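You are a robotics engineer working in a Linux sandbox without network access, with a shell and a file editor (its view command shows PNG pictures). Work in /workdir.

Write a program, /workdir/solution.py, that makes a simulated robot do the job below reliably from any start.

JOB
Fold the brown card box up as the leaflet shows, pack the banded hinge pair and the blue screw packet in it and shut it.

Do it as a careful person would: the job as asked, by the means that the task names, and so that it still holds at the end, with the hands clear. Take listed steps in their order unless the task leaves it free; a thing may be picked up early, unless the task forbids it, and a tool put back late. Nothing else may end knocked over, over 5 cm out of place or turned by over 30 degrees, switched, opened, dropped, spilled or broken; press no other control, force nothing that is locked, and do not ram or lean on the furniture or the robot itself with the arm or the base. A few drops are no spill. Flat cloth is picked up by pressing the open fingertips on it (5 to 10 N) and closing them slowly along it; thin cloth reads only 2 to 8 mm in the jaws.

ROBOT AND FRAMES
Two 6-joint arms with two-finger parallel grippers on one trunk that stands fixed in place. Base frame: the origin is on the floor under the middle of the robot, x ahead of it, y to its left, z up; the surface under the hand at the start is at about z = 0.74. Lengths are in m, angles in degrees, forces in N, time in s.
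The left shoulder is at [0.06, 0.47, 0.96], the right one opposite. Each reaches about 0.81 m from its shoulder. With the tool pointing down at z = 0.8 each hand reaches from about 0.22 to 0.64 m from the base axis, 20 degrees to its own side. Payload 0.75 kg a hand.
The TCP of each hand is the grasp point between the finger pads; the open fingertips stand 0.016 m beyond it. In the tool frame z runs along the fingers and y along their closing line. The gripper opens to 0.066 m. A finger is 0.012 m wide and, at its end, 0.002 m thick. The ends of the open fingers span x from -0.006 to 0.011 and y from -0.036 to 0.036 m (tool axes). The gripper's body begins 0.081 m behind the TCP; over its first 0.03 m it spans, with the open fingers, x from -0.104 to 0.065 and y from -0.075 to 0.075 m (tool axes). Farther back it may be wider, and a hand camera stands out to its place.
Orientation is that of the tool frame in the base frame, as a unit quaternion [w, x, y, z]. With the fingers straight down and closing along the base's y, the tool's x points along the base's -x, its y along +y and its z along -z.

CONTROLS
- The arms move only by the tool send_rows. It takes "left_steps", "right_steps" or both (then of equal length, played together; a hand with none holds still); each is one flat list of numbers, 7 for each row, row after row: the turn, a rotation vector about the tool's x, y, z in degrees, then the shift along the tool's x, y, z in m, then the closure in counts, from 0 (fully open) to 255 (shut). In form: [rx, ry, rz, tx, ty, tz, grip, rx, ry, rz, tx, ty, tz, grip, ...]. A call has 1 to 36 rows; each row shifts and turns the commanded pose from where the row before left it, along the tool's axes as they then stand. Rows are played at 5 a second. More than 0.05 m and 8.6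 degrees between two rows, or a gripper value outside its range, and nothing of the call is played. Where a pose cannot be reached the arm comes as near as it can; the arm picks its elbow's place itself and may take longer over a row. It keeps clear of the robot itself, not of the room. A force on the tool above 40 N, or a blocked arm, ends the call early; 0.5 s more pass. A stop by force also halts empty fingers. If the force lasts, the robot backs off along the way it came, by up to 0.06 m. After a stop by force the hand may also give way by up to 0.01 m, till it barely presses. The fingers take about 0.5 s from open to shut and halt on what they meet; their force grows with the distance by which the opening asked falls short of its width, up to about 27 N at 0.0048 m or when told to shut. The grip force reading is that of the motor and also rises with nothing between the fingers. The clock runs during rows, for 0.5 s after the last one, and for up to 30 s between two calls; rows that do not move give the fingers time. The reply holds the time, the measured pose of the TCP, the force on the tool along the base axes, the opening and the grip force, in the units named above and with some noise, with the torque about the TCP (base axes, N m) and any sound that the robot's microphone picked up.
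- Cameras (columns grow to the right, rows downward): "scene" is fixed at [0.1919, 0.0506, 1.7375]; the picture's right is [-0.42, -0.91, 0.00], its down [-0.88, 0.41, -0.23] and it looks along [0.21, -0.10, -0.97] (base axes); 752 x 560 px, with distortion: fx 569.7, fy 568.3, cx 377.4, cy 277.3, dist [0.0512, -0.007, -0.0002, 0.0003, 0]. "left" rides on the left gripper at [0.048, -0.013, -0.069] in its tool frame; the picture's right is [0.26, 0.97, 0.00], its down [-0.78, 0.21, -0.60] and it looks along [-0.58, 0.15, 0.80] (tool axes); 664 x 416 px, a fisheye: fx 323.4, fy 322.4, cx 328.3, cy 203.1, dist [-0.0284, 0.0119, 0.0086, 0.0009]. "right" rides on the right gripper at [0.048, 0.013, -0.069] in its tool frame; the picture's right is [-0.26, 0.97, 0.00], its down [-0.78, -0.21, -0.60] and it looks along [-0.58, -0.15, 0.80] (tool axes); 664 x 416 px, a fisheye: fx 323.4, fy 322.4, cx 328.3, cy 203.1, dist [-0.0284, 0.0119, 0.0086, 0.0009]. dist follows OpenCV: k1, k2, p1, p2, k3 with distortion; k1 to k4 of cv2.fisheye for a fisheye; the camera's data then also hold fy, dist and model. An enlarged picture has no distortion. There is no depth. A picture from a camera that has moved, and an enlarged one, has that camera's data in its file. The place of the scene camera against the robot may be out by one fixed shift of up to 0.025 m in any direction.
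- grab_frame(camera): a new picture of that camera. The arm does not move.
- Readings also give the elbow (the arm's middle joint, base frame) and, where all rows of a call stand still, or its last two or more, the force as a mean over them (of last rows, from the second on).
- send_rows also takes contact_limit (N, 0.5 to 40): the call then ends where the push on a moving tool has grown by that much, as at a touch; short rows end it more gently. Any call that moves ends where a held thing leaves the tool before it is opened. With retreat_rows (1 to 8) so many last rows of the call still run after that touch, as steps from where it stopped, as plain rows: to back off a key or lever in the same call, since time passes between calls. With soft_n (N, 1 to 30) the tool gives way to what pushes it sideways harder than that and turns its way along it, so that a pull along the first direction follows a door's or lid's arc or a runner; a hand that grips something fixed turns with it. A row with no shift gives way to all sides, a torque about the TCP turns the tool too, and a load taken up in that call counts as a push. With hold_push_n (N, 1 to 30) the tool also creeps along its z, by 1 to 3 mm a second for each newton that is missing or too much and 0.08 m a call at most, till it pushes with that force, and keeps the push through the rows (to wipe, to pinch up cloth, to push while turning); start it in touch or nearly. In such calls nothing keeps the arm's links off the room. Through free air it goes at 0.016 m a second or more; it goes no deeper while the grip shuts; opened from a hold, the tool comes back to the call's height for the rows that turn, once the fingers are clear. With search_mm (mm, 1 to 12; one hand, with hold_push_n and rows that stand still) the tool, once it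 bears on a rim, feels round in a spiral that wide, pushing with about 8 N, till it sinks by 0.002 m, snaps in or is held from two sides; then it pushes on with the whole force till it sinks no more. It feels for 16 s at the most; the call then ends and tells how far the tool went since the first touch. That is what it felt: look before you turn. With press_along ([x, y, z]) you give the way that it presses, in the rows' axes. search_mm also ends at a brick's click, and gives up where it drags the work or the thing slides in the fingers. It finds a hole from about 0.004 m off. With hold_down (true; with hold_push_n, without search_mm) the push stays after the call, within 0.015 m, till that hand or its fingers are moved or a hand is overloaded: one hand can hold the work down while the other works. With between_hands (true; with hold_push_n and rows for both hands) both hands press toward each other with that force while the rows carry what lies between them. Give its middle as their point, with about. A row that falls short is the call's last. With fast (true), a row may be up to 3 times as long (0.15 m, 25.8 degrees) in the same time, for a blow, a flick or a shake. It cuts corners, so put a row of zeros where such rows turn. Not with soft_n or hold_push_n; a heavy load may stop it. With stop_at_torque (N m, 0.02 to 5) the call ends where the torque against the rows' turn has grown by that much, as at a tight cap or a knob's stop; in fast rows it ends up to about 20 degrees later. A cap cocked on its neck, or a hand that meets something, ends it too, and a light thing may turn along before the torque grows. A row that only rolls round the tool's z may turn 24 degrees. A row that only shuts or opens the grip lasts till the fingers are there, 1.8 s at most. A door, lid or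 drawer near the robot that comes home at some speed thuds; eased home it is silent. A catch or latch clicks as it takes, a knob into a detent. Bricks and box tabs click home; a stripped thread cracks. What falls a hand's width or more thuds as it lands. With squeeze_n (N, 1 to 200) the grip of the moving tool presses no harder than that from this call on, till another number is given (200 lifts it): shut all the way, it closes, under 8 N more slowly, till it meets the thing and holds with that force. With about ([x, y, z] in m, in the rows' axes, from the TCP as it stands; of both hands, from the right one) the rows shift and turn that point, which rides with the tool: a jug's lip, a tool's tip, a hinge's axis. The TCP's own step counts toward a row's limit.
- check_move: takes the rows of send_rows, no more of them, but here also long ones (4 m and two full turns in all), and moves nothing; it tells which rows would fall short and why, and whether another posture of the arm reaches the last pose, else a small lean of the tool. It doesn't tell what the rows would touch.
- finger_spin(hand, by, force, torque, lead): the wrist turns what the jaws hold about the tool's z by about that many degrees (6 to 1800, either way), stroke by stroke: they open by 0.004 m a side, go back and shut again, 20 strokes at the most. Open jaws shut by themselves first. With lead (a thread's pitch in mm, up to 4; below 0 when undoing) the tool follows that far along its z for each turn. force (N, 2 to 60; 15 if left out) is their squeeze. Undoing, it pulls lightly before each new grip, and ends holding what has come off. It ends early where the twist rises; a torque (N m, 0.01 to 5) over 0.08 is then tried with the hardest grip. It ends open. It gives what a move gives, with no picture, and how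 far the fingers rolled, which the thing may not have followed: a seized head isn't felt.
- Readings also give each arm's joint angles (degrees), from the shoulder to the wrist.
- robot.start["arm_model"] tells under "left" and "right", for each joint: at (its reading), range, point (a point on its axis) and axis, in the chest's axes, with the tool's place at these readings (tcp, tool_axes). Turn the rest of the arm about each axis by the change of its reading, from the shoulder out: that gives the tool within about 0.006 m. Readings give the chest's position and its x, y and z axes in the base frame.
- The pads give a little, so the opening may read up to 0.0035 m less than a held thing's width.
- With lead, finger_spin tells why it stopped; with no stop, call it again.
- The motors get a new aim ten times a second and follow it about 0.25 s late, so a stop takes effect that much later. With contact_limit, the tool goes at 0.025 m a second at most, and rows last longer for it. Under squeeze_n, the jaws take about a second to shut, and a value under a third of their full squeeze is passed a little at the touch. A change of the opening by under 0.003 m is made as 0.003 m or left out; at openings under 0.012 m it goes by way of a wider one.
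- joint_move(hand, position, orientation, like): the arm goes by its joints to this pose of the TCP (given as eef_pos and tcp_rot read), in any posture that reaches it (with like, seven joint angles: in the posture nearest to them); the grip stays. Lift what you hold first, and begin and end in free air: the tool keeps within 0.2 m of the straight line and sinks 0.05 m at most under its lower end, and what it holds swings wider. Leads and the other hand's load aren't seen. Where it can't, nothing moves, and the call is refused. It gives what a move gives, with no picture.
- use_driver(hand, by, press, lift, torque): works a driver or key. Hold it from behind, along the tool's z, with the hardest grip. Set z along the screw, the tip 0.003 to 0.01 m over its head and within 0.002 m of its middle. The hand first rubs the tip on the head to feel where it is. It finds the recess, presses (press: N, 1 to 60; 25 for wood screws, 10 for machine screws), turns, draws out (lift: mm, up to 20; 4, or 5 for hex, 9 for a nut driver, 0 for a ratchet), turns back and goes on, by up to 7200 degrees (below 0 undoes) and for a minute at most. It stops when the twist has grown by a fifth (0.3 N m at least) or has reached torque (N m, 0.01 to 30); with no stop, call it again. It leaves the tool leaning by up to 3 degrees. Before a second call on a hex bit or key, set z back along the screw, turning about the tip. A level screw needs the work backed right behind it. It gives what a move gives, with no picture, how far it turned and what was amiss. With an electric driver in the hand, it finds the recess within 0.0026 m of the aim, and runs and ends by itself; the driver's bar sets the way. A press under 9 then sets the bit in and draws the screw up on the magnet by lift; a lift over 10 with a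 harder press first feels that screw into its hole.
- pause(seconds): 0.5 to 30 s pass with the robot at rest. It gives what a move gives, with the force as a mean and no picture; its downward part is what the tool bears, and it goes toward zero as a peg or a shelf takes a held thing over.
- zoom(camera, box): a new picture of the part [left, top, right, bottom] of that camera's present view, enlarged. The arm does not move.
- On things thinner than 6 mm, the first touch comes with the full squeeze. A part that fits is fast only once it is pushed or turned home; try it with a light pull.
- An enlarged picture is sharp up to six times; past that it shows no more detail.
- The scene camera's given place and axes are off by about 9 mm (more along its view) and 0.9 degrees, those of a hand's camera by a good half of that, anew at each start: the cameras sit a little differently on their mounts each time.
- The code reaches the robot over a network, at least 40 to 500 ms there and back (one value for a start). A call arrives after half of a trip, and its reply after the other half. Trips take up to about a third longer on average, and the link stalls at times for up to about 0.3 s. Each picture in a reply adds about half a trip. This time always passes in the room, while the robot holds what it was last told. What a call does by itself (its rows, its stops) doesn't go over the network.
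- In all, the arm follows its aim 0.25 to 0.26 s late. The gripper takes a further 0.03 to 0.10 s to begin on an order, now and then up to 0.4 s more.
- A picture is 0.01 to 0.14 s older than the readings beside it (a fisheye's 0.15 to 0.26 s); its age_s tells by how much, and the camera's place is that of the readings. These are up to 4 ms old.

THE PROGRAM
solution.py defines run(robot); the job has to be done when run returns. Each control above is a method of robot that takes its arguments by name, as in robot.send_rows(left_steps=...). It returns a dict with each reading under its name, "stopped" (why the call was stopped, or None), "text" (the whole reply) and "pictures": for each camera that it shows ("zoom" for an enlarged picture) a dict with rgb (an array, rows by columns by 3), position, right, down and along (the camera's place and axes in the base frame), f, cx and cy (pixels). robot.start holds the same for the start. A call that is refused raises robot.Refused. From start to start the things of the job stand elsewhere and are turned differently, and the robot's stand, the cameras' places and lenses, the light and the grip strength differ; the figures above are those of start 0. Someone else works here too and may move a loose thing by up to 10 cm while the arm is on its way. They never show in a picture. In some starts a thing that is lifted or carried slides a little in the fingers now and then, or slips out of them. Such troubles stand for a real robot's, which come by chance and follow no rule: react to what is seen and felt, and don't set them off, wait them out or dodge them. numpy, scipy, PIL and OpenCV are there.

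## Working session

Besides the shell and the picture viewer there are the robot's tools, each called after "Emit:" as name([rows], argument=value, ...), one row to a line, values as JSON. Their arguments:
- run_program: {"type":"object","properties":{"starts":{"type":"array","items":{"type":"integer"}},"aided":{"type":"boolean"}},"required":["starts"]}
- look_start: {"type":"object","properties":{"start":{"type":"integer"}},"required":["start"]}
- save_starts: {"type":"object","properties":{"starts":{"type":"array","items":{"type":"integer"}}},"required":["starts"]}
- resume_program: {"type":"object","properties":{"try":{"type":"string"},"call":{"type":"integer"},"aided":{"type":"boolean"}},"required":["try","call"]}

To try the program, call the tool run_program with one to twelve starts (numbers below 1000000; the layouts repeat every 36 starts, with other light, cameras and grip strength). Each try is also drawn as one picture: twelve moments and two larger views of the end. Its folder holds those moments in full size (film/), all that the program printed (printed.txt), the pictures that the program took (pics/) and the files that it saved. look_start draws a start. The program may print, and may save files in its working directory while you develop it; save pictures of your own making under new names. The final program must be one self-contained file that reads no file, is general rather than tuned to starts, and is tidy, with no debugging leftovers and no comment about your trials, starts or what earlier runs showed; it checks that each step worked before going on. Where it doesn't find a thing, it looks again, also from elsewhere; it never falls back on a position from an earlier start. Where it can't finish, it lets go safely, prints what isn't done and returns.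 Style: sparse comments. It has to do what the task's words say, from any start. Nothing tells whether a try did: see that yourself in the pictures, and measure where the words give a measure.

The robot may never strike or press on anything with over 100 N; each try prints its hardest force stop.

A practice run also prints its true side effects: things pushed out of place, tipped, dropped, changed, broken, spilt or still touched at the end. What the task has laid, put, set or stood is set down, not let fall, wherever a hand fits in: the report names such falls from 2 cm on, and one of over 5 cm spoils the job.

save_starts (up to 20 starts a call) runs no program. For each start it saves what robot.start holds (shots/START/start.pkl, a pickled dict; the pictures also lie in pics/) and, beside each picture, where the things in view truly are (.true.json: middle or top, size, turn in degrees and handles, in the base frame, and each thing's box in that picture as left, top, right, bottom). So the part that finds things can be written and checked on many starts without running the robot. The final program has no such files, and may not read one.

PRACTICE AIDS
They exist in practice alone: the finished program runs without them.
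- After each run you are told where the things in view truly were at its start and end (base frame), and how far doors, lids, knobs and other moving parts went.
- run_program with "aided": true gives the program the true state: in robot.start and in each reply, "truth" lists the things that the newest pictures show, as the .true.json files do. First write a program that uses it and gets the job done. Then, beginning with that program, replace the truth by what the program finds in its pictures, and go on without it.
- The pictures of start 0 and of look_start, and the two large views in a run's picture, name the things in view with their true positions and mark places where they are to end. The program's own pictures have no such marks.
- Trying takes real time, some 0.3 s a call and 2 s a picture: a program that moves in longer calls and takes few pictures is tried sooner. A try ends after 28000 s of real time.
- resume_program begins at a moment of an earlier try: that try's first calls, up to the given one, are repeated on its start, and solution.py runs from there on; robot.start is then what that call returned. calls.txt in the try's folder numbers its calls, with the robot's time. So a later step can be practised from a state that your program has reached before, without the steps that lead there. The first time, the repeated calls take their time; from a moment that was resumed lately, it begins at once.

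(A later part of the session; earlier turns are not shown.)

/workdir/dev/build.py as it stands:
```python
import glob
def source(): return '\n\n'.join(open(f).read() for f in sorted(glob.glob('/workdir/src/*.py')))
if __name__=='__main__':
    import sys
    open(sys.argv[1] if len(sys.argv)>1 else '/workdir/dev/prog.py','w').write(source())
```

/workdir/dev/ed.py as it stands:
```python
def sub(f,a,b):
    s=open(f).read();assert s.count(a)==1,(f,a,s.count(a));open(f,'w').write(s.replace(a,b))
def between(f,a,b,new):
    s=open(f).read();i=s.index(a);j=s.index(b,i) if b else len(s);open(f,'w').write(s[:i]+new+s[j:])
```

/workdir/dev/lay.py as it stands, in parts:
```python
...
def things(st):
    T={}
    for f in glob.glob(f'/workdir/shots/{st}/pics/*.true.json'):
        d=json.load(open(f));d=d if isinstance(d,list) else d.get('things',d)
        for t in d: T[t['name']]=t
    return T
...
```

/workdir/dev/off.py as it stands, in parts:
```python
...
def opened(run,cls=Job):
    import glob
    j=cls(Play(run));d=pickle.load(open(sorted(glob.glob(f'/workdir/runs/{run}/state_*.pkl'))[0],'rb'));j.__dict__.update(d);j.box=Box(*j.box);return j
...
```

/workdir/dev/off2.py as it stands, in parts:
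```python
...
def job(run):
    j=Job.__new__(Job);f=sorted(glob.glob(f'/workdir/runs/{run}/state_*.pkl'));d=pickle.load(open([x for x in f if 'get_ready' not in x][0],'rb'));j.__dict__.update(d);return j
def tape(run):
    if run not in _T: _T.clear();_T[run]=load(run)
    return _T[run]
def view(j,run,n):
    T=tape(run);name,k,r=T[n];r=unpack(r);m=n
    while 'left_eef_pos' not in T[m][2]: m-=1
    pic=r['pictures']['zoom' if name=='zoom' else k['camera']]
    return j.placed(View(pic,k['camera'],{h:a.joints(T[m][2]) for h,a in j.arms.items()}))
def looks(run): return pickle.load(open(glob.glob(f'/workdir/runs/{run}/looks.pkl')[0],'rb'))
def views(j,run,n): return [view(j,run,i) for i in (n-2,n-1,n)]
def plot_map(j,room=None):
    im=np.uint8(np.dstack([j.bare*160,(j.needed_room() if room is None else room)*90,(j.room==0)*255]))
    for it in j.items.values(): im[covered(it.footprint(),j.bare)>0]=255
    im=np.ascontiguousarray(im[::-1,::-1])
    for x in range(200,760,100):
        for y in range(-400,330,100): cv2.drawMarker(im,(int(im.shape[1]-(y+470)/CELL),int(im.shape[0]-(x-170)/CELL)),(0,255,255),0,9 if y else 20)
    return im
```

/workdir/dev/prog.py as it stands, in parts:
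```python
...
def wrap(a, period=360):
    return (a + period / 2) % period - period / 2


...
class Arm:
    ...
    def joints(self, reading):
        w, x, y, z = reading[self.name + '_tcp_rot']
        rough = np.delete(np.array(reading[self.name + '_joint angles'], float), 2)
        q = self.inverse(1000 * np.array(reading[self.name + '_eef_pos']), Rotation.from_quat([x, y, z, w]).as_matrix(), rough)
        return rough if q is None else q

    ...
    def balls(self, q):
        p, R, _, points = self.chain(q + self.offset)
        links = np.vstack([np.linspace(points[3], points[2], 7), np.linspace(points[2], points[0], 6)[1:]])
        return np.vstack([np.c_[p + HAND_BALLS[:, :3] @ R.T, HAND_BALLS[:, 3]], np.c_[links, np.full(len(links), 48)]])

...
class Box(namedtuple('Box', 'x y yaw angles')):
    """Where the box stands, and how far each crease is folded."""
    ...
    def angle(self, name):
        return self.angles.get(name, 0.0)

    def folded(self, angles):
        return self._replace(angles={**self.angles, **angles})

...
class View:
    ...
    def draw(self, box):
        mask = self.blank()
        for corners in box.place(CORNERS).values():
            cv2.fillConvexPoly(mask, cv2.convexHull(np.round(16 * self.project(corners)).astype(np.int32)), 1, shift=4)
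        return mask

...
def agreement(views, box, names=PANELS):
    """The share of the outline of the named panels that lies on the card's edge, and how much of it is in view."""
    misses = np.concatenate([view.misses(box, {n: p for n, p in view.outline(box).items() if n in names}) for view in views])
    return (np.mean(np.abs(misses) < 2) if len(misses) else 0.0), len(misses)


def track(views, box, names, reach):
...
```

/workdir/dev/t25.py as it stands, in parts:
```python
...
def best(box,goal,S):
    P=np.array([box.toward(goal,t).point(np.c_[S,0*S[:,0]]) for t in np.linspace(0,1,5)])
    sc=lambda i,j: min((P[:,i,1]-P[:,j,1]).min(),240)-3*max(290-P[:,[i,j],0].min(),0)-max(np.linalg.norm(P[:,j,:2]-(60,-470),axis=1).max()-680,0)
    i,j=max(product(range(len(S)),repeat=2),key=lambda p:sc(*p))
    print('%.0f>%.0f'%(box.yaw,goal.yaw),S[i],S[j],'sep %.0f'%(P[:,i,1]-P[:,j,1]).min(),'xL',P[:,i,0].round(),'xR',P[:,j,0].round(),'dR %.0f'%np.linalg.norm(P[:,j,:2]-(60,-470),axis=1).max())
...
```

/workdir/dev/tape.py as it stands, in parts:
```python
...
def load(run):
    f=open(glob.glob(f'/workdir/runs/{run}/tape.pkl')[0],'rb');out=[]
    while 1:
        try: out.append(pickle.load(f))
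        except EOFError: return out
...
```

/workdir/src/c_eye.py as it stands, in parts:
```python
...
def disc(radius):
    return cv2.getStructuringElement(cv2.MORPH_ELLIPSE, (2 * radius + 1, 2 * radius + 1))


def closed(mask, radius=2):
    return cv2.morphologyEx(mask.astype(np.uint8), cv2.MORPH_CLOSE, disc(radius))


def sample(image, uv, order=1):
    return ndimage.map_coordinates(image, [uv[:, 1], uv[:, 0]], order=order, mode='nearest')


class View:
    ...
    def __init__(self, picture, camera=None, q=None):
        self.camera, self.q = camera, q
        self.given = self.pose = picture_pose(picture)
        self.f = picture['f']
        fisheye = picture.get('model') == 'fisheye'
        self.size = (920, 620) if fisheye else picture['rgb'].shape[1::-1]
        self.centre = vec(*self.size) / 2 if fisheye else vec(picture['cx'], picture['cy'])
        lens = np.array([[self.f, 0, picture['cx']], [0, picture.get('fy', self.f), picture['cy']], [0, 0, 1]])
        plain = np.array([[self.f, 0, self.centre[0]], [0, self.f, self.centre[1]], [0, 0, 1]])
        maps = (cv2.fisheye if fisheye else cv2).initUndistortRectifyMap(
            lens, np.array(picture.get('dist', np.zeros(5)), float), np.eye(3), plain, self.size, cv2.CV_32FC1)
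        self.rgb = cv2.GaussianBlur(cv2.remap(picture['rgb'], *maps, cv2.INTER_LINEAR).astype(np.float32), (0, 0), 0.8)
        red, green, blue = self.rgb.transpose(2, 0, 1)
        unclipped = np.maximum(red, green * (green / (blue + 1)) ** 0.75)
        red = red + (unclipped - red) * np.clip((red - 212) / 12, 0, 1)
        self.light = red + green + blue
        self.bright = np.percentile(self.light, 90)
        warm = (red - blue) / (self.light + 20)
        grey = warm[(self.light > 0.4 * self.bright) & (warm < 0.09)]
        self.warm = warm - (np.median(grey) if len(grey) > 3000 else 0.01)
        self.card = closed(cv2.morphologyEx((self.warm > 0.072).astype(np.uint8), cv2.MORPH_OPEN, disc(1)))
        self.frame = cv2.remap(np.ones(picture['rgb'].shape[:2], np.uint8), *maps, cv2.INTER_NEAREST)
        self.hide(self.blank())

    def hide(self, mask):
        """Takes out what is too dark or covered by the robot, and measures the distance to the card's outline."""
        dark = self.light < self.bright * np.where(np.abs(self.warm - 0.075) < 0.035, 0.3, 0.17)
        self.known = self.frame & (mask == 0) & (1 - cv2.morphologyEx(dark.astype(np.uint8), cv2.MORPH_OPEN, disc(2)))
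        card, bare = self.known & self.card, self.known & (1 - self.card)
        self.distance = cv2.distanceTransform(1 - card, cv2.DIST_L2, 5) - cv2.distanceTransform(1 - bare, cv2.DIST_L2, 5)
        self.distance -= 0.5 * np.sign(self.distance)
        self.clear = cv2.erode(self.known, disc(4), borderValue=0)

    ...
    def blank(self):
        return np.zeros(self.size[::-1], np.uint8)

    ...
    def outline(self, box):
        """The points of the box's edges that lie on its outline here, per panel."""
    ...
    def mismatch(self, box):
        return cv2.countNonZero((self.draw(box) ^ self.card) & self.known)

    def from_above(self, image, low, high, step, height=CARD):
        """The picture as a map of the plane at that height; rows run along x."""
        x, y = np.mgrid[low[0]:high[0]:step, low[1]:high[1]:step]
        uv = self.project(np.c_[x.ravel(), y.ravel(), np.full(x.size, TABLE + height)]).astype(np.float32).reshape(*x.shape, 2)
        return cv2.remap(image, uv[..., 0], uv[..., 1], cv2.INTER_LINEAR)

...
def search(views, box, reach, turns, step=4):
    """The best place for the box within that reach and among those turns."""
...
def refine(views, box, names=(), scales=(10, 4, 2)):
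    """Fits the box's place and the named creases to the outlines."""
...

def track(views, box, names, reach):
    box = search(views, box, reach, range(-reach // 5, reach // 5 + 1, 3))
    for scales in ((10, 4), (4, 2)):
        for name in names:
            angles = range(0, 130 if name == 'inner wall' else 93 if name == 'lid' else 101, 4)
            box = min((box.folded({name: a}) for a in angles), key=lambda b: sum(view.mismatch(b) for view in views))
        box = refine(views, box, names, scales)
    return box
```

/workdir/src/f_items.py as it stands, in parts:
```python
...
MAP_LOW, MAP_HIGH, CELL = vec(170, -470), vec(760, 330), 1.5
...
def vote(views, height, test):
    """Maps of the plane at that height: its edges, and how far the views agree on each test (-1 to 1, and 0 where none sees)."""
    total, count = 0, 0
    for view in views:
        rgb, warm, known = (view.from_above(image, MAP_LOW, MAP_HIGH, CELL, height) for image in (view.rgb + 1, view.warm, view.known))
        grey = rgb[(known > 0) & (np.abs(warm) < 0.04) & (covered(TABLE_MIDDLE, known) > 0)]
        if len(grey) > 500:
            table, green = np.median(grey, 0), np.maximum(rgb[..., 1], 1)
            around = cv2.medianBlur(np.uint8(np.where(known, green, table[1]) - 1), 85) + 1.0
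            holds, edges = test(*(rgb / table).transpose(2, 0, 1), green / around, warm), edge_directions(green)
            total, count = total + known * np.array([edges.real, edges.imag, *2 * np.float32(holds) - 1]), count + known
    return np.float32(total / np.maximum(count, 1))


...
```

```bash
cd /workdir/dev; cat > t43.py <<'E'
from off2 import *
run='058_start51';j=job(run);T=tape(run);last=None
print([t['name'] for t in T[57][2].get('truth',[]) if 'box' not in t['name']])
for n,(name,k,r) in enumerate(T):
    for t in r.get('truth',[]):
        if t['name']=='steel rod' or 'board' in t['name'] and 'centre' in t:
            key=(t['name'],tuple(t['centre']),t.get('yaw'))
            if t['name']=='steel rod' and key!=last: print(n,key);last=key
print(T[82][2]['text'][:600]);a=j.arms['right'];print(np.round(a.balls(a.joints(T[82][2]))))
E
python t43.py;  sed -n '/## clear_way/,/## raise_sides/p' ../runs/058_start51/log.txt | cut -c1-170 | tail -n +60
```

```text
['banded hinge pair', 'blue screw packet', 'steel rod', 'black coil spring', 'lugged wing', 'brass finial', 'brass tension collar', 'parts board', 'twin barrel']
0 ('steel rod', (0.387, -0.672, 0.809), -90.0)
1 ('steel rod', (0.387, -0.168, 0.809), -90.0)
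705 ('steel rod', (0.373, -0.163, 0.809), -87.0)
t: 227.9
left_eef_pos: [0.2991, 0.4498, 0.9946]
left_tcp_rot: [0.118, 0.431, 0.893, -0.052]
left_wrist_force: [-1.6, 0.4, 0.1]
left_moment: [-0.01, -0.01, 0.0]
left_grip_width: 0.0661
left_gripper_force: 0.1
left_joint angles: [-5.2, -27.5, 0.0, 130.2, 12.9, 69.2, -60.5]
left_elbow: [-0.0249, 0.462, 1.2539]
right_eef_pos: [0.2746, -0.0897, 0.7993]
right_tcp_rot: [0.266, -0.028, 0.961, -0.065]
right_wrist_force: [0.7, 1.6, 0.6]
right_moment: [-0.08, -0.01, -0.03]
right_grip_width: 0.0412
right_gripper_force: 22.6
right_joint angles: [74.5, 31.7, 0.0, 104.1, -42.6, 50.9, 100.6]
right_elbow: [0.1
[[ 269.  -84.  797.   16.]
 [ 254.  -82.  823.   28.]
 [ 238.  -79.  851.   38.]
 [ 227.  -25.  871.   30.]
 [ 222. -129.  878.   30.]
 [ 218.  -75.  889.   38.]
 [ 196.  -72.  928.   36.]
 [ 282.  -76.  934.   33.]
 [ 250.  -75.  925.   25.]
 [ 186.  -77.  837.   27.]
 [ 171.  -68.  971.   48.]
 [ 162. -101. 1006.   48.]
 [ 152. -135. 1042.   48.]
 [ 143. -169. 1078.   48.]
 [ 134. -203. 1113.   48.]
 [ 124. -236. 1149.   48.]
 [ 115. -270. 1185.   48.]
 [ 104. -310. 1140.   48.]
 [  93. -350. 1095.   48.]
 [  82. -390. 1050.   48.]
 [  71. -430. 1005.   48.]
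 [  60. -470.  960.   48.]]
CARRY (0, -30, 0) to [ 548 -240  117] clear 7 from 24
108 pick/st |r e[-1,0,-3] F[1,2,2] w66/0 |l e[1,1,1] F[1,0,-1] w66/0 @374,244,-3.0
110 pick/mo |r e[-3,-1,-3] F[-6,-4,1] w66/0 @374,244,-3.0
111 pick/mo |r e[1,0,1] F[-6,-4,2] w66/0 @374,244,-3.0
112 pick/mo |r e[3,2,2] F[-7,-6,1] w41/23 @374,244,-3.0
PICK moved [1.5 1.5] off [7.5 0.8] w41
113 carry/mo |r e[0,-1,0] F[1,1,-3] w41/23 @374,244,-3.0
114 carry/mo |r e[2,0,-1] F[-4,-1,1] w41/23 @374,244,-3.0
115 carry/mo |r e[0,-1,-1] F[6,2,-2] w41/23 @374,244,-3.0
116 carry/mo |r e[1,2,4] F[-1,0,4] w41/22 @374,244,-3.0
117 carry/mo |r e[-2,0,3] F[-5,-2,12] w41/23 @374,244,-3.0
118 carry/mo |r e[-3,0,0] F[-3,-1,7] w51/0 @374,244,-3.0
119 carry/mo |r e[-3,-1,-5] F[-1,0,-3] w52/0 @374,244,-3.0
120 find/st |r e[-2,1,-5] F[6,3,0] w66/0 @374,244,-3.0
FIND 121 screw [ 551.  -246.5  116. ] [7.  5.5] 0 z751 tilt0
## raise_sides 121 t348
```

```bash
cd /workdir; sed -n '/## pack/,/## shut/p' runs/058_start51/log.txt | cut -c1-170 | tail -n +18; cd dev; cat > t44.py <<'E'
from off2 import *
run='058_start51';j=job(run);T=tape(run)
d=pickle.load(open(f'/workdir/runs/{run}/state_pack.pkl','rb'));j.__dict__.update(d);j.box=Box(*j.box)
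for t in T[700][2]['truth']:
    if 'box' not in t['name']: print(t['name'],t.get('centre'),t.get('size'),t.get('yaw'))
cv2.imwrite('/tmp/a.png',cv2.resize(plot_map(j),None,fx=1.5,fy=1.5))
E
python t44.py
```

```text
680 carry/mo |r e[0,1,1] F[0,-1,-3] w54/0 @337,40,6.4
681 look/st |l e[1,1,0] F[-1,0,0] w66/0 |r e[0,1,1] F[5,4,0] w66/0 @337,40,6.0
LOOK 684 t1857 [2.2 2.  0.5]  agree 0.71
685 find/st |r e[2,1,3] F[-4,-8,-2] w66/0 @337,40,6.5
FIND 686 hinge [347.  25.   8.] [6. 2.] 1 z752 tilt0
687 look/st |l e[-2,0,0] F[3,0,0] w66/0 |r e[-1,0,-3] F[4,4,1] w66/0 @337,40,6.0
LOOK 690 t1872 [2.4 2.1 0.5]  agree 0.72
691 find/st |r e[0,0,2] F[-6,-2,0] w66/0 @337,40,6.0
FIND 692 screw [ 552.5 -246.5  116. ] [8.5 5.5] 0 z751 tilt0
CARRY (0, 0, 0) to [336.1  79.9   7.2] clear -28 from 6
693 pick/st |r e[1,-1,0] F[-7,-2,0] w66/0 |l e[-1,-1,0] F[3,1,0] w66/0 @337,40,6.0
695 pick/mo |r e[1,-1,1] F[2,1,1] w66/0 @337,40,6.0
696 pick/mo |r e[-1,0,-1] F[-1,-1,4] w66/0 @337,40,6.0
697 pick/mo |r e[-1,0,-1] F[-1,-1,6] w41/23 @337,40,6.0
PICK moved [-4.5  1.5] off [ 2.3 -4.6] w41
698 carry/mo |r e[-2,1,-3] F[-1,-1,-4] w40/23 @337,40,6.0
699 carry/mo |r e[1,1,-1] F[-1,-3,2] w40/23 @337,40,6.4
700 carry/mo |r e[-2,1,-1] F[5,10,-1] w40/23 @337,40,6.4
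701 carry/mo |r e[1,-1,1] F[0,1,2] w40/23 @337,40,6.4
702 carry/mo |r e[0,-1,0] F[-3,-7,5] w40/22 @337,40,6.4
703 carry/mo |r e[-1,1,0] F[-3,-4,3] w51/0 @337,40,6.4
704 carry/mo |r e[1,-1,1] F[3,5,-2] w52/0 @337,40,6.4
705 look/st |l e[-1,0,-1] F[-3,1,-1] w66/0 |r e[3,-1,0] F[3,4,0] w66/0 @337,40,6.0
LOOK 708 t1916 [2.3 2.2 0.5]  agree 0.73
709 find/st |r e[-1,-3,1] F[-1,-7,-1] w66/0 @337,40,6.5
FIND 710 screw [338.  79.   8.] [8. 3.] 1 z754 tilt0
## shut 710 t1924
banded hinge pair [0.341, 0.023, 0.752] [0.123, 0.043, 0.018] 7.0
blue screw packet [0.329, 0.075, 0.83] [0.072, 0.042, 0.022] 6.0
```

View /tmp/a.png

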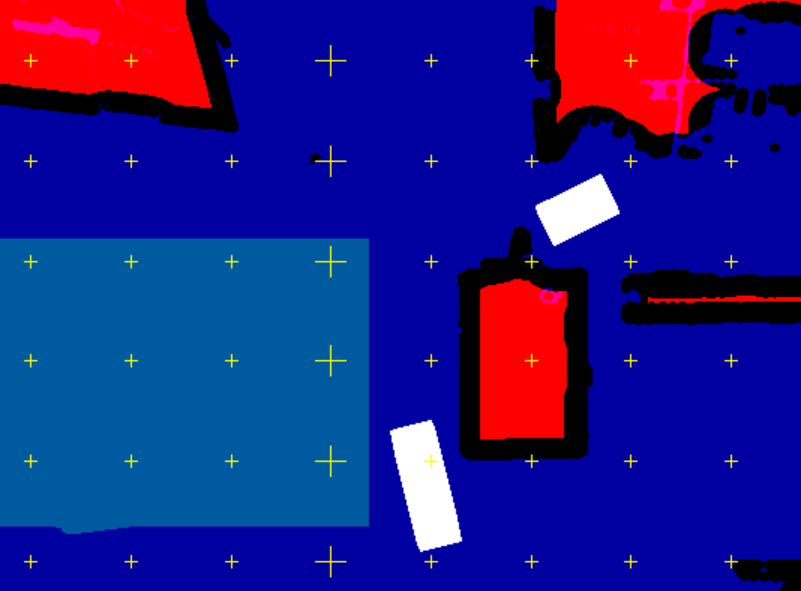

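```bash
cd /workdir/dev; cat > t45.py <<'E'
from lay import things
import numpy as np
for n,t in things(15).items():
    if 'box' not in n: print(n,t.get('centre'),t.get('size'),t.get('yaw'))
import pickle,glob
d=pickle.load(open(glob.glob('/workdir/shots/15/start.pkl')[0],'rb'));print(d.keys())
E
python t45.py; grep -n "" /workdir/runs/058_start51/calls.txt | sed -n '694,704p' | cut -c1-100
```

```text
banded hinge pair [0.344, 0.003, 0.749] [0.123, 0.043, 0.018] 23.0
blue screw packet [0.561, -0.028, 0.751] [0.072, 0.042, 0.022] 42.0
steel rod [0.387, -0.672, 0.809] [0.008, 0.008, 0.118] -90.0
black coil spring [0.387, -0.612, 0.791] [0.016, 0.016, 0.082] -90.0
lugged wing [0.455, -0.636, 0.805] [0.066, 0.022, 0.109] -90.0
parts board [0.389, -0.642, 0.765] [0.124, 0.184, 0.05] -90.0
twin barrel [0.324, -0.42, 0.78] [0.066, 0.022, 0.08] -90.0
leaflet [0.683, -0.42, 0.873] [0.42, 0.193, 0.265] -90.0
dict_keys(['stopped', 'text', 't', 'left_eef_pos', 'left_tcp_rot', 'left_wrist_force', 'left_moment', 'left_grip_width', 'left_gripper_force', 'left_joint angles', 'left_elbow', 'right_eef_pos', 'right_tcp_rot', 'right_wrist_force', 'right_moment', 'right_grip_width', 'right_gripper_force', 'right_joint angles', 'right_elbow', 'chest position', 'chest axes', 'pictures', 'arm_model'])
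694:694 1884.4 s grab_frame
695:695 1887.1 s send_rows
696:696 1889.3 s send_rows
697:697 1891.8 s send_rows
698:698 1894.3 s send_rows
699:699 1899.7 s send_rows
700:700 1900.8 s send_rows
701:701 1903.3 s send_rows
702:702 1905.3 s send_rows
703:703 1907.2 s send_rows
704:704 1909.9 s send_rows
```

```bash
cd /workdir; sed -n '/## raise_lid/,$p' runs/058_start71/log.txt | grep "LOOK\|ATT\|##\|lid_over" | cut -c1-170; echo; sed -n '/## shut/,$p' runs/058_start43/log.txt | cut -c1-190; cd dev; cat > t46.py <<'E'
from off2 import *
run=sys.argv[1];j=job(run);n0=int(sys.argv[2])
n,before,names,T=[l for l in looks(run) if l[0]>=n0][0];V=views(j,run,n);B=track(V,Box(*before),names,60);T=Box(*T)
print(n,np.array(before[:3]),np.array(B[:3]),np.array(T[:3]),{k:(round(B.angle(k)),round(T.angle(k))) for k in PANELS if abs(B.angle(k)-T.angle(k))>4},agreement(V,B),agreement(V,T))
ims=[]
for v in V:
    im=np.uint8(np.clip(v.rgb*1.2,0,255))[...,::-1].copy();im[v.known==0]//=3
    cv2.drawContours(im,cv2.findContours(v.card&v.known,cv2.RETR_LIST,cv2.CHAIN_APPROX_NONE)[0],-1,(255,255,0),1)
    for b,c in((B,(0,0,255)),(T,(0,255,0))): cv2.drawContours(im,cv2.findContours(v.draw(b),cv2.RETR_LIST,cv2.CHAIN_APPROX_NONE)[0],-1,c,1)
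    x,y,w,h=cv2.boundingRect(v.draw(T));im=im[max(y-40,0):y+h+40,max(x-40,0):x+w+40];s=min(640/im.shape[1],520/im.shape[0]);im=cv2.resize(im,None,fx=s,fy=s)
    o=np.zeros((521,641,3),np.uint8);o[:im.shape[0],:im.shape[1]]=im;ims.append(o)
cv2.imwrite('/tmp/a.png',np.hstack(ims))
E

```

```text
## raise_lid 581 t1635
LOOK 591 t1656 [-0.6 -0.6 -0.2]  agree 0.94
LOOK 607 t1704 [ 0.1 11.1 -0.6] bw33+0 BAD agree 0.58
## pack 607 t1704
LOOK 611 t1708 [-0.4  0.   0. ]  agree 0.73
LOOK 629 t1750 [ 0.1 15.8 -0.4] BAD agree 0.56
LOOK 635 t1766 [0.1 0.  0.4]  agree 0.74
ATTEMPT a finger has landed on something
LOOK 648 t1791 [-0.1 15.4 -0.3] BAD agree 0.59
LOOK 668 t1834 [-0.1  1.  -0.4]  agree 0.77
LOOK 686 t1874 [ 0.  15.3 -0.9] BAD agree 0.58
## shut 688 t1883
689 lid_over/sw |r e[0,0,-2] F[2,3,-1] w50/0 |l e[0,0,0] F[2,0,1] w66/0 @340,48,-0.6
690 lid_over/mo |r e[5,7,18] F[-5,-10,18] w50/2 @344,56,-0.6
ATTEMPT the right hand has landed on something
LOOK 697 t1904 [-0.1 -0.1 -0.5] bw32-0 lid-0-0  agree 0.92
698 lid_over/sw |r e[0,0,1] F[-2,-2,0] w50/0 |l e[0,1,1] F[3,0,1] w66/0 @343,55,-2.0
699 lid_over/mo |r e[-2,-1,-1] F[-2,-4,2] w50/0 @343,55,-2.0
700 lid_over/mo |r e[2,-1,1] F[-3,-5,1] w50/0 bw31 @344,92,-0.9
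701 lid_over/sw |l e[-1,0,-3] F[-2,-2,2] w6/0 @344,93,-0.7
702 lid_over/mo |l e[2,2,1] F[-4,2,4] w6/0 @344,93,-0.7
703 lid_over/mo |l e[2,0,1] F[-4,4,2] w39/0 bw90 lid12 @344,94,-0.8
704 lid_over/mo |l e[1,0,1] F[-2,4,2] w66/0 lid59 @344,94,-0.8
705 lid_over/mo |r e[0,-1,2] F[2,4,-3] w50/0 @344,94,-0.8
706 lid_over/mo |l e[2,0,1] F[-4,5,5] w66/0 lid66 @345,93,-0.4
LOOK 719 t1984 [ 0.6 -0.4 -0.8] bw88+0 lid94-2  agree 0.98

## shut 632 t2050
633 lid_over/sw |r e[0,-1,1] F[3,3,-1] w50/0 |l e[-1,0,-1] F[1,0,1] w66/0 @329,49,-2.4
634 lid_over/mo |r e[1,0,-1] F[-2,-3,2] w50/0 @329,49,-2.4
635 lid_over/mo |r e[3,-1,0] F[-2,-4,1] w50/0 bw30 @330,93,0.9
636 lid_over/sw |l e[-1,-2,0] F[0,0,1] w8/0 @330,94,1.0
637 lid_over/mo |l e[0,2,-1] F[-2,0,3] w6/0 @330,94,0.7
638 lid_over/mo |l e[2,2,0] F[-3,4,3] w49/0 nbe90 bw90 lid11 @330,94,0.8
639 lid_over/mo |l e[3,2,-1] F[-1,4,2] w66/0 lid58 @330,94,0.8
640 lid_over/mo |r e[1,1,0] F[2,4,-2] w50/0 @330,94,1.2
641 lid_over/mo |l e[2,2,-1] F[-3,3,3] w66/0 lid66 @330,94,1.2
642 tuck/mo |r e[2,-1,1] F[-2,-4,2] w50/0 @330,94,0.9
643 tuck/mo |r e[1,1,6] F[-4,-15,6] w50/0 bw86 lid76 flap81 fbe89 @332,95,1.2
644 tuck/tu |r e[4,8,23] F[-6,-26,20] w50/1 |l e[6,8,4] F[-10,27,24] w65/0 @333,98,1.2
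645 tuck/mo |l e[0,0,0] F[1,2,-1] w66/0 flap70 @335,99,0.8 !row 2 (left hand): the force on the tool passed its limit at 44 N (the readings are from after the stop); the commanded pose is no
ATTEMPT stopped in row 2 (left hand): the force on the tool passed its limit at 44 N (the readings are from after the stop); the commanded pose is now the measured one
646 back_out/mo |l e[0,0,0] F[2,0,1] w66/0 @335,99,0.8
647 back_out/mo |l e[-3,0,-1] F[1,-1,-2] w66/0 @335,99,0.8
648 back_out/mo |l e[-1,2,-2] F[0,0,-2] w66/0 @335,99,0.7
649 back_out/mo |r e[0,0,1] F[0,-2,0] w62/0 flap67 @336,102,0.6
650 back_out/mo |r e[-1,1,2] F[2,4,-2] w62/0 nbe88 bw65 lid52 flap53 @336,102,0.4
651 back_out/mo |r e[1,2,3] F[-1,-1,-3] w62/0 @336,102,0.4
652 look/st |l e[-2,1,0] F[4,0,1] w66/0 |r e[1,0,3] F[2,3,0] w66/0 lid46 @335,102,1.0
LOOK 655 t2126 [ 0.3  3.3 -0.3] bw65+4 lid46-32 BAD agree 0.74
656 lid_over/sw |r e[-2,-1,-3] F[-2,-4,1] w50/0 |l e[0,-2,0] F[3,2,1] w66/0 @336,102,0.6
657 lid_over/mo |r e[0,0,1] F[-2,-2,2] w50/0 bw51 @336,102,0.6
658 lid_over/mo |r e[3,-1,-3] F[-3,-5,2] w50/0 @336,107,0.9
659 lid_over/sw |l e[-1,1,-1] F[1,0,1] w12/0 @335,108,1.1
660 lid_over/mo |l e[1,1,-1] F[-4,1,2] w6/0 @335,109,1.1
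661 lid_over/mo |l e[1,-2,2] F[-5,5,6] w66/0 nbe94 bw71 lid57 fw94 fbe96 @335,109,1.1
662 lid_over/mo |l e[0,-1,0] F[-3,1,2] w66/0 nbe89 bw87 nw95 lid65 fbe94 @335,109,1.1
663 lid_over/mo |r e[2,1,-1] F[3,3,-3] w50/0 @336,109,1.1
664 lid_over/mo |l e[0,-1,0] F[-3,3,4] w66/0 bw90 lid68 @336,109,1.1
665 tuck/mo |r e[1,2,-1] F[-2,-2,1] w50/0 @336,109,0.9
666 tuck/mo |r e[6,1,7] F[-2,-15,7] w50/0 bw86 lid76 flap86 fbe89 @337,109,0.8
667 tuck/tu |r e[7,3,7] F[1,-6,1] w50/0 |l e[3,3,1] F[-4,12,7] w66/0 bw89 flap106 @337,110,0.2
668 tuck/mo |l e[3,4,-1] F[-2,8,7] w66/0 bw87 lid85 flap92 @337,111,0.3
669 tuck/mo |r e[1,1,-1] F[2,3,-3] w50/0 @336,109,0.7
670 tuck/mo |l e[1,2,0] F[-3,3,10] w64/2 lid94 flap86 fs90 @336,108,0.8
672 tuck/mo |l e[0,0,0] F[2,-2,-2] w63/0 @336,108,0.6
673 tuck/mo |r e[0,-1,0] F[4,3,-2] w50/0 @336,108,0.6
674 look/st |l e[1,0,1] F[3,0,1] w66/0 |r e[1,1,1] F[2,2,0] w66/0 @336,108,0.0
LOOK 677 t2211 [-0.   3.   0.3] bw88+1 lid94-6  agree 0.92
```

```bash
cd /workdir/dev; python t46.py 058_start71 607; sed -n '/## shut/,$p' ../runs/058_start37/log.txt | grep tuck | cut -c1-150; for r in 38 41 45 48 49 51 71; do echo $r; sed -n '/## shut/,$p' ../runs/058_start$r/log.txt | grep -B1 -A3 -m1 tuck | cut -c1-130 | cut -d' ' -f3-; done
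```

```text
607 [336.6  53.6  -0.8] [335.8  62.8  -1.2] [335.7  51.7  -0.6] {'near wing': (102, 98)} (np.float64(0.5800344234079173), 581) (np.float64(0.8698517298187809), 607)
732 tuck/mo |r e[-1,1,0] F[-2,-4,1] w50/0 @334,92,-0.2
733 tuck/mo |r e[1,4,7] F[-2,-5,3] w50/0 bw85 lid68 flap97 @334,92,0.0
734 tuck/tu |r e[2,7,8] F[0,-3,1] w50/0 |l e[1,0,2] F[-2,6,3] w66/0 fbe89 lid75 flap108 @334,92,0.0
735 tuck/mo |l e[1,0,3] F[0,3,5] w66/1 lid78 @334,92,0.0
736 tuck/mo |r e[0,0,2] F[2,3,-3] w50/0 flap93 @334,92,0.0
737 tuck/mo |l e[-1,1,1] F[0,0,3] w63/2 bw87 lid90 flap89 @334,92,0.0
739 tuck/mo |l e[1,1,3] F[3,-3,-2] w63/0 lid94 flap86 @334,92,-0.4
740 tuck/mo |r e[0,0,0] F[2,3,-3] w50/0 @334,92,-0.4
38
|l e[-1,0,0] F[-2,4,3] w66/0 lid64 @339,93,-0.2
|r e[1,2,3] F[-2,-3,1] w50/0 @339,93,-0.2
|r e[0,3,5] F[-2,-7,2] w50/0 flap109 @339,92,-0.2
|r e[1,5,6] F[1,-2,0] w50/0 |l e[-1,0,1] F[-3,9,8] w66/0 flap120 lid73 fbe91 @339,92,-0.2
|l e[0,2,1] F[-1,7,8] w66/0 lid80 bw88 @339,92,-0.4
41
|l e[2,-1,1] F[-3,4,3] w66/0 lid64 @333,97,0.0
|r e[-1,2,1] F[-2,-3,1] w50/0 @333,96,0.0
|r e[2,3,4] F[-2,-6,2] w50/0 flap108 @333,96,0.0
|r e[2,7,6] F[1,-3,1] w50/0 |l e[2,0,3] F[-3,7,6] w66/0 flap119 lid72 @333,96,0.0
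|l e[2,2,2] F[-2,6,8] w66/0 flap121 bw88 lid79 @333,96,0.0
45
|l e[2,0,1] F[-2,4,2] w66/0 lid60 @339,92,-0.4
|r e[2,-1,0] F[-3,-4,1] w50/0 @339,91,-0.3
|r e[0,4,4] F[-2,-6,3] w50/0 flap98 lid70 bw85 fbe90 @340,93,-0.4
|r e[2,8,5] F[1,-4,0] w50/0 |l e[1,-1,2] F[-4,6,6] w66/0 flap111 lid77 @340,93,-0.4
|l e[1,1,2] F[-2,5,7] w66/0 flap108 lid81 @340,95,0.0
48
|l e[3,1,0] F[-1,3,2] w66/0 lid63 @339,94,0.4
|r e[1,0,2] F[-2,-3,1] w50/0 @339,94,0.6
|r e[0,4,6] F[-2,-8,1] w50/0 bw85 lid71 fbe89 flap99 @339,94,0.4
|r e[0,7,5] F[0,-4,-1] w50/0 |l e[2,1,0] F[-3,6,4] w66/0 lid79 flap117 @339,94,0.4
|l e[2,1,1] F[-3,6,10] w66/0 lid81 flap119 @339,94,0.4
49
|l e[0,0,1] F[-2,3,3] w66/0 lid63 @330,97,-0.4
|r e[1,0,1] F[-2,-4,1] w50/0 @330,97,-0.4
|r e[0,4,4] F[-2,-6,2] w50/0 flap109 lid65 @330,97,-0.4
|r e[0,8,6] F[0,-3,0] w50/0 |l e[2,1,2] F[-5,8,7] w66/0 flap122 lid71 @331,96,0.0
|l e[2,1,2] F[-2,6,8] w66/0 flap127 lid77 @331,96,0.0
51
|l e[3,1,0] F[-1,4,3] w66/0 lid62 @334,89,-0.4
|r e[0,-1,0] F[-3,-3,0] w50/0 @334,89,-0.4
|r e[1,4,6] F[-3,-8,2] w50/0 bw85 lid72 fbe89 flap99 @334,89,-0.4
|r e[2,7,6] F[0,-4,1] w50/0 |l e[3,1,0] F[-4,7,6] w66/1 lid79 flap113 @334,90,-0.4
|l e[3,2,1] F[-3,5,8] w66/0 lid82 @335,91,-0.4
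71
|l e[2,0,1] F[-4,5,5] w66/0 lid66 @345,93,-0.4
|r e[0,1,2] F[-3,-5,1] w50/0 @345,92,-0.7
|r e[2,1,4] F[-2,-8,2] w50/0 bw88 lid68 flap109 @345,91,-0.4
|r e[2,5,5] F[0,-5,0] w50/0 |l e[3,0,3] F[-6,10,8] w66/0 bw90 lid73 flap122 @346,91,-0.4
|l e[3,2,2] F[-2,8,8] w66/0 bw87 lid81 @346,91,-0.4
```

View /tmp/a.png

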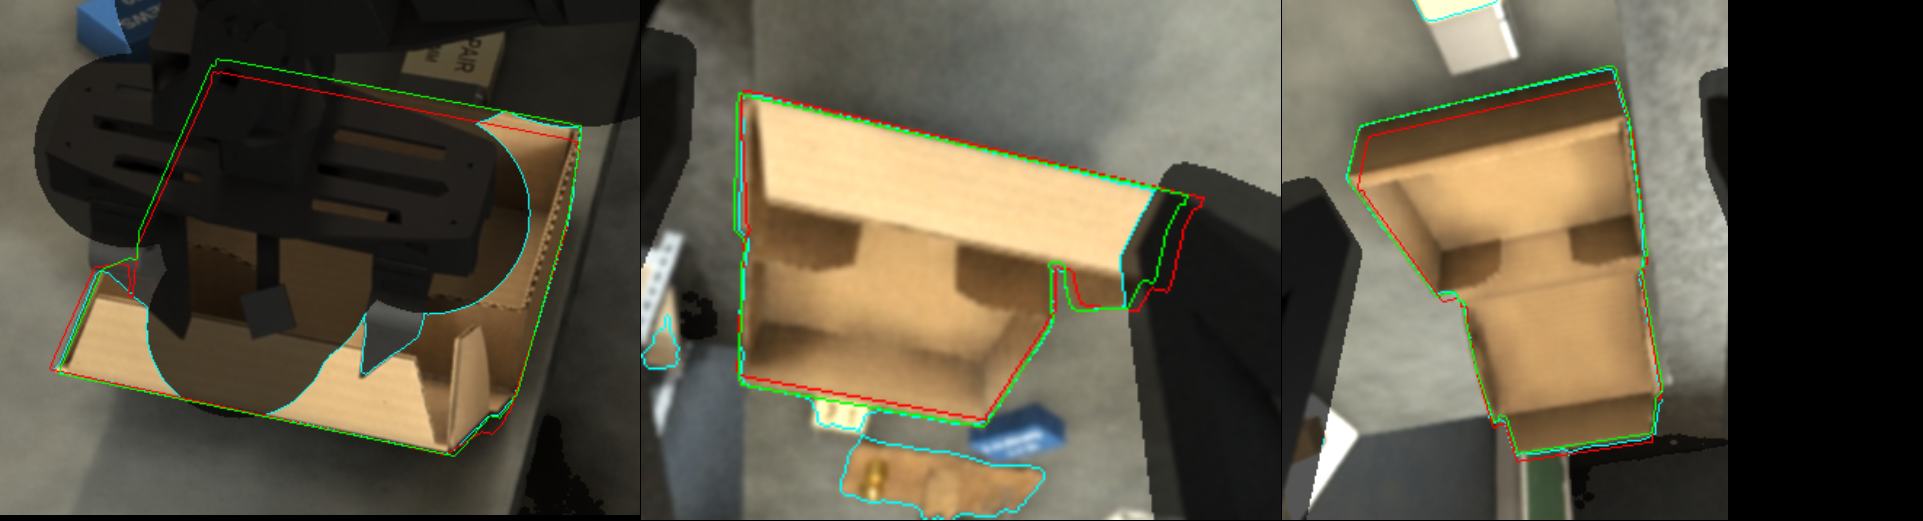

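```bash
cd /workdir; cp -r src /tmp/src058; python - <<'E'
import sys;sys.path.insert(0,'dev')
from ed import *
f='src/c_eye.py'
between(f,"        self.rgb = cv2.GaussianBlur","        card, bare = self.known",'''        rgb = cv2.GaussianBlur(cv2.remap(picture['rgb'], *maps, cv2.INTER_LINEAR).astype(np.float32), (0, 0), 0.8)
        light, warm = rgb.sum(2), warmth(rgb)
        bright = np.percentile(light, 90)
        grey = warm[(light > 0.4 * bright) & (warm < 0.09)]
        self.rgb, self.cast = np.uint8(rgb + 0.5), np.median(grey) if len(grey) > 3000 else 0.01
        self.card = closed(opened(warm - self.cast > 0.072, 1))
        self.frame = cv2.remap(np.ones(picture['rgb'].shape[:2], np.uint8), *maps, cv2.INTER_NEAREST)
        self.lit = self.frame & (1 - opened(light < bright * np.where(np.abs(warm - self.cast - 0.075) < 0.035, 0.3, 0.17), 2))
        self.hide(self.blank())

    def hide(self, mask):
        """Takes out what the robot covers, and measures the distance to the card's outline."""
        self.known = self.lit & (mask == 0)
''')
sub(f,"def sample(image",'''def opened(mask, radius):
    return cv2.morphologyEx(mask.astype(np.uint8), cv2.MORPH_OPEN, disc(radius))


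def warmth(rgb):
    """Red against blue; where the red is burnt out, it is guessed from the other two."""
    red, green, blue = rgb.transpose(2, 0, 1)
    unclipped = np.maximum(red, green * (green / (blue + 1)) ** 0.75)
    red = red + (unclipped - red) * np.clip((red - 212) / 12, 0, 1)
    return (red - blue) / (red + green + blue + 20)


def sample(image''')
between(f,"def track(views",None,'''def fit(views, box, names):
    """Tries all angles of the named creases, two at a time, and refines the best."""
    for scales in ((10, 4), (4, 2)):
        for pair in (names[i:i + 2] for i in range(0, len(names), 2)):
            grid = product(*(range(0, {'inner wall': 130, 'lid': 97}.get(name, 101), 4 * len(pair)) for name in pair))
            box = min((box, *(box.folded(dict(zip(pair, angles))) for angles in grid)), key=lambda b: sum(view.mismatch(b) for view in views))
        box = refine(views, box, names, scales)
    return box


def track(views, box, names, reach):
    """Fits the box both from where it was left and from the best match within that reach."""
    starts = box, search(views, box, reach, range(-reach // 5, reach // 5 + 1, 3))
    return max((fit(views, start, names) for start in starts), key=lambda b: agreement(views, b)[0])
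''')
f='src/f_items.py'
sub(f,"""        rgb, warm, known = (view.from_above(image, MAP_LOW, MAP_HIGH, CELL, height) for image in (view.rgb + 1, view.warm, view.known))
""","""        rgb, known = (view.from_above(image, MAP_LOW, MAP_HIGH, CELL, height) for image in (view.rgb + np.float32(1), view.known))
        warm = warmth(rgb) - view.cast
""")
E
python dev/build.py; cd dev; cat > t47.py <<'E'
"""tracker benchmark: old and new on logged looks"""
from off2 import *
import time
def old(views,box,names,reach):
    box=search(views,box,reach,range(-reach//5,reach//5+1,3))
    for scales in((10,4),(4,2)):
        for name in names:
            box=min((box.folded({name:a}) for a in range(0,130 if name=='inner wall' else 93 if name=='lid' else 101,4)),key=lambda b:sum(v.mismatch(b) for v in views))
        box=refine(views,box,names,scales)
    return box
out=[]
for run in sys.argv[2:]:
    j=job(run)
    try: LL=looks(run)
    except Exception: continue
    for i,(n,before,names,T) in enumerate(LL):
        if len(names)<2 and i%4 and not Box(*before).angle('back wall') and names not in(('flap',),('back wall',)): continue
        V=views(j,run,n);B=Box(*before);T=Box(*T);t=time.time();s=search(V,B,60,range(-12,13,3))
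        R=[fit(V,B,names),fit(V,s,names)];t=time.time()-t;R.append(old(V,B,names,60) if len(names)>1 else R[1])
        out.append((run,n,names,t,[(np.r_[wrap(np.array(b[:3])-T[:3]),[b.angle(k)-T.angle(k) for k in names]],*agreement(V,b),sum(v.mismatch(b) for v in V)) for b in R]))
    pickle.dump(out,open(sys.argv[1],'wb'))
E
export OMP_NUM_THREADS=1 OPENBLAS_NUM_THREADS=1
(timeout 560 python t47.py /tmp/tr1.pkl 058_start71 058_start43 058_start37 058_start38 058_start41 057_start1 057_start0 057_start13 &  timeout 560 python t47.py /tmp/tr2.pkl 058_start45 058_start48 058_start49 058_start51 057_start26 057_start31 057_start8 058_start47; wait)
```

```text
(no output)
```

```bash
cd /workdir/dev; cat > t48.py <<'E'
import pickle,numpy as np
np.set_printoptions(precision=0,suppress=True,linewidth=200)
D=pickle.load(open('/tmp/tr1.pkl','rb'))+pickle.load(open('/tmp/tr2.pkl','rb'));print(len(D),len({d[0] for d in D}),'time',np.mean([d[3] for d in D]),max(d[3] for d in D))
def bad(e): return np.abs(e[:3]).max()>5 or (len(e)>3 and np.abs(e[3:]).max()>8)
C={'believed':lambda R:R[0],'search':lambda R:R[1],'old':lambda R:R[2],'share':lambda R:max(R[:2],key=lambda r:r[1]),'count':lambda R:max(R[:2],key=lambda r:r[1]*r[2]),'area':lambda R:min(R[:2],key=lambda r:r[3])}
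for k,f in C.items(): print(k,sum(bad(f(d[4])[0]) for d in D))
for run,n,names,t,R in D:
    if any(bad(r[0]) for r in R): print(run,n,names,*[f'{r[0]} {r[1]:.2f}|' for r in R])
E
python t48.py | cut -c1-200
```

```text
308 16 time 0.3065000795698785 1.201805591583252
believed 12
search 14
old 13
share 10
count 10
area 14
058_start71 607 ('back wall',) [ 0. -0. -0. -2.] 0.85| [ 0. 11. -1.  0.] 0.57| [ 0. 11. -1.  0.] 0.57|
058_start71 629 () [0. 0. 0.] 0.77| [ 0. 16. -0.] 0.56| [ 0. 16. -0.] 0.56|
058_start71 635 () [ 0. 16. -0.] 0.65| [0. 0. 0.] 0.74| [0. 0. 0.] 0.74|
058_start71 648 () [ 0. -1.  0.] 0.74| [-0. 15. -0.] 0.59| [-0. 15. -0.] 0.59|
058_start71 686 () [ 0.  0. -0.] 0.75| [ 0. 15. -1.] 0.58| [ 0. 15. -1.] 0.58|
058_start43 442 ('near wing',) [-2.  1.  0. 15.] 0.91| [-2.  1.  0. 15.] 0.91| [-2.  1.  0. 15.] 0.91|
058_start43 655 ('back wall', 'lid') [  0.   3.  -0. -14.   1.] 0.87| [  0.   3.  -0. -14.   1.] 0.87| [  0.   3.  -0.   4. -32.] 0.74|
058_start38 400 ('flap',) [0. 0. 0. 9.] 0.96| [0. 0. 0. 9.] 0.96| [0. 0. 0. 9.] 0.96|
058_start41 68 () [-11.   6.   7.] 0.18| [0. 0. 0.] 0.95| [0. 0. 0.] 0.95|
057_start1 407 ('flap',) [-1. -1. -0. 19.] 0.82| [-1. -1. -0. 18.] 0.82| [-1. -1. -0. 18.] 0.82|
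057_start1 468 ('near wing',) [-1. -0. -0. 13.] 0.82| [-1. -0. -0. 13.] 0.82| [-1. -0. -0. 13.] 0.82|
057_start13 673 ('back wall', 'lid') [  1.   2.   0. -13.  -0.] 0.76| [  1.   2.   0. -13.  -0.] 0.76| [  1.   2.   0. -13.  -0.] 0.75|
058_start45 498 ('near wing',) [ 1.  2.  0. 13.] 0.87| [ 1.  2.  0. 12.] 0.87| [ 1.  2.  0. 12.] 0.87|
057_start31 396 ('front wall', 'inner wall') [ 1.  2. -0.  1.  9.] 0.81| [ 1.  2. -0.  0.  9.] 0.81| [ 1.  2. -0.  0.  9.] 0.81|
057_start31 553 ('near wing',) [ 3.  3.  0. 16.] 0.92| [ 3.  3.  0. 16.] 0.91| [ 3.  3.  0. 16.] 0.91|
057_start8 349 ('front wall', 'inner wall') [ 2. -1.  0. -1. 10.] 0.84| [ 2. -1.  0. -1. 10.] 0.84| [ 2. -1.  0.  1.  2.] 0.83|
```

```bash
cd /workdir; sed -n '/## shut/,$p' runs/057_start13/log.txt | cut -c1-170 | grep -v back_out | head -30; grep -h "^LOOK" runs/058_*/log.txt runs/057_*/log.txt | grep "lid9"; sed -n '/^LOOK 442/p' runs/058_start43/log.txt;  sed -n '/^LOOK 468/p' runs/057_start1/log.txt; sed -n '/^LOOK 498/p' runs/058_start45/log.txt
```

```text
## shut 651 t1738
652 lid_over/sw |r e[-2,1,-1] F[3,3,-1] w50/0 |l e[0,0,0] F[3,0,-1] w66/0 @332,48,4.4
653 lid_over/mo |r e[0,-2,-1] F[-2,-2,3] w50/0 @332,48,4.4
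654 lid_over/mo |r e[0,-1,1] F[-2,-4,3] w50/0 nfe-64 @330,95,0.0
655 lid_over/sw |l e[0,-2,0] F[1,0,2] w6/0 @330,96,0.0
656 lid_over/mo |l e[0,0,0] F[-1,0,3] w6/0 @330,96,0.2
657 lid_over/mo |l e[1,-1,1] F[-2,4,3] w49/0 lid10 bw92 fbe-40 @330,97,0.1
658 lid_over/mo |l e[0,-1,0] F[-2,5,3] w66/0 lid55 @330,97,0.2
659 lid_over/mo |r e[0,0,2] F[2,3,-2] w50/0 @330,97,0.2
660 lid_over/mo |l e[0,-1,-1] F[-4,2,2] w66/0 lid62 @330,97,0.2
661 tuck/mo |r e[1,-1,2] F[-2,-3,1] w50/0 @330,96,0.2
662 tuck/mo |r e[0,2,3] F[-2,-7,2] w50/0 flap106 lid69 bw88 @331,96,0.2
663 tuck/tu |r e[0,6,5] F[-1,-4,0] w50/0 |l e[1,0,1] F[-2,7,6] w66/0 flap120 lid73 bw90 @331,96,0.0
664 tuck/mo |l e[1,2,1] F[-1,8,8] w66/0 flap124 lid79 bw88 @331,96,0.0
665 tuck/mo |r e[-1,2,-1] F[3,4,-3] w50/0 flap94 @331,96,0.0
666 tuck/mo |l e[-2,4,-3] F[0,2,4] w63/0 flap84 lid96 @331,95,0.2
668 tuck/mo |l e[1,-1,-1] F[4,-3,-3] w63/0 nfe-61 flap70 lid67 bw67 fbe-31 @331,95,0.0
669 tuck/mo |r e[0,1,-1] F[2,3,-2] w50/0 @331,95,0.0
670 look/st |l e[1,-1,-1] F[3,1,0] w66/0 |r e[1,0,3] F[0,1,-2] w66/0 lid59 @331,95,0.0
LOOK 673 t1821 [0.9 2.  0.3] bw67-13 lid59-0 flap70+20 fbe-31+121 nfe-61+151 nbe-34+124 BAD agree 0.75
674 lid_over/sw |r e[-1,-1,-1] F[-2,-3,2] w50/0 |l e[-1,1,2] F[3,1,1] w66/0 bw54 @331,95,0.2
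675 lid_over/mo |r e[0,1,-2] F[-3,-3,3] w50/0 @331,95,0.2
676 lid_over/mo |r e[3,0,1] F[-3,-5,2] w50/0 nfe-64 @331,102,0.0
677 lid_over/sw |l e[-1,0,-2] F[0,1,2] w6/0 @331,103,0.0
678 lid_over/mo |l e[1,0,0] F[-3,2,1] w6/0 @331,103,-0.1
679 lid_over/mo |l e[2,2,-1] F[-3,4,3] w66/1 lid71 bw87 fbe-39 @331,104,0.0
680 lid_over/mo |l e[0,1,-3] F[4,-1,-3] w66/0 lid64 @331,104,0.0
681 lid_over/mo |r e[0,1,1] F[2,3,-3] w50/0 @331,104,0.2
682 lid_over/mo |l e[-1,1,-1] F[-2,4,2] w66/0 lid69 @331,101,0.0
683 tuck/mo |r e[2,0,2] F[-2,-4,1] w50/0 @331,101,-0.4
LOOK 744 t2062 [-0.   0.8 -0.2] bw88+1 lid94-1 nw97+13  agree 0.81
LOOK 621 t1809 [ 0.6  0.7 -0.3] bw88+1 lid94-5  agree 0.99
LOOK 722 t2117 [ 0.9 -1.   0. ] bw88+1 lid94-2  agree 0.88
LOOK 677 t2211 [-0.   3.   0.3] bw88+1 lid94-6  agree 0.92
LOOK 670 t1844 [1.  2.1 0.8] bw88+2 lid94-4  agree 0.76
LOOK 678 t2220 [ 0.8  1.2 -0.1] bw88+3 lid94-6  agree 0.93
LOOK 688 t2032 [1.2 0.8 0.2] bw88+0 lid94-3  agree 0.94
LOOK 732 t2007 [ 1.6  1.4 -0.3] bw88+2 lid95-2  agree 0.87
LOOK 719 t1984 [ 0.6 -0.4 -0.8] bw88+0 lid94-2  agree 0.98
LOOK 647 t1680 [ 1.8 -0.4 -0.6] bw88+0 lid94-2 fbe-38+128  agree 0.94
LOOK 442 t1489 [-1.8  1.2  0.2] nw98+1  agree 0.89
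LOOK 468 t1316 [-1.  -0.4 -0.3] flap64+19 fbe-33+123 nfe-61+151 nbe-26+116 nw99+7  agree 0.81
LOOK 498 t1387 [0.5 1.8 0.4] nw99+8 BAD agree 0.86
```

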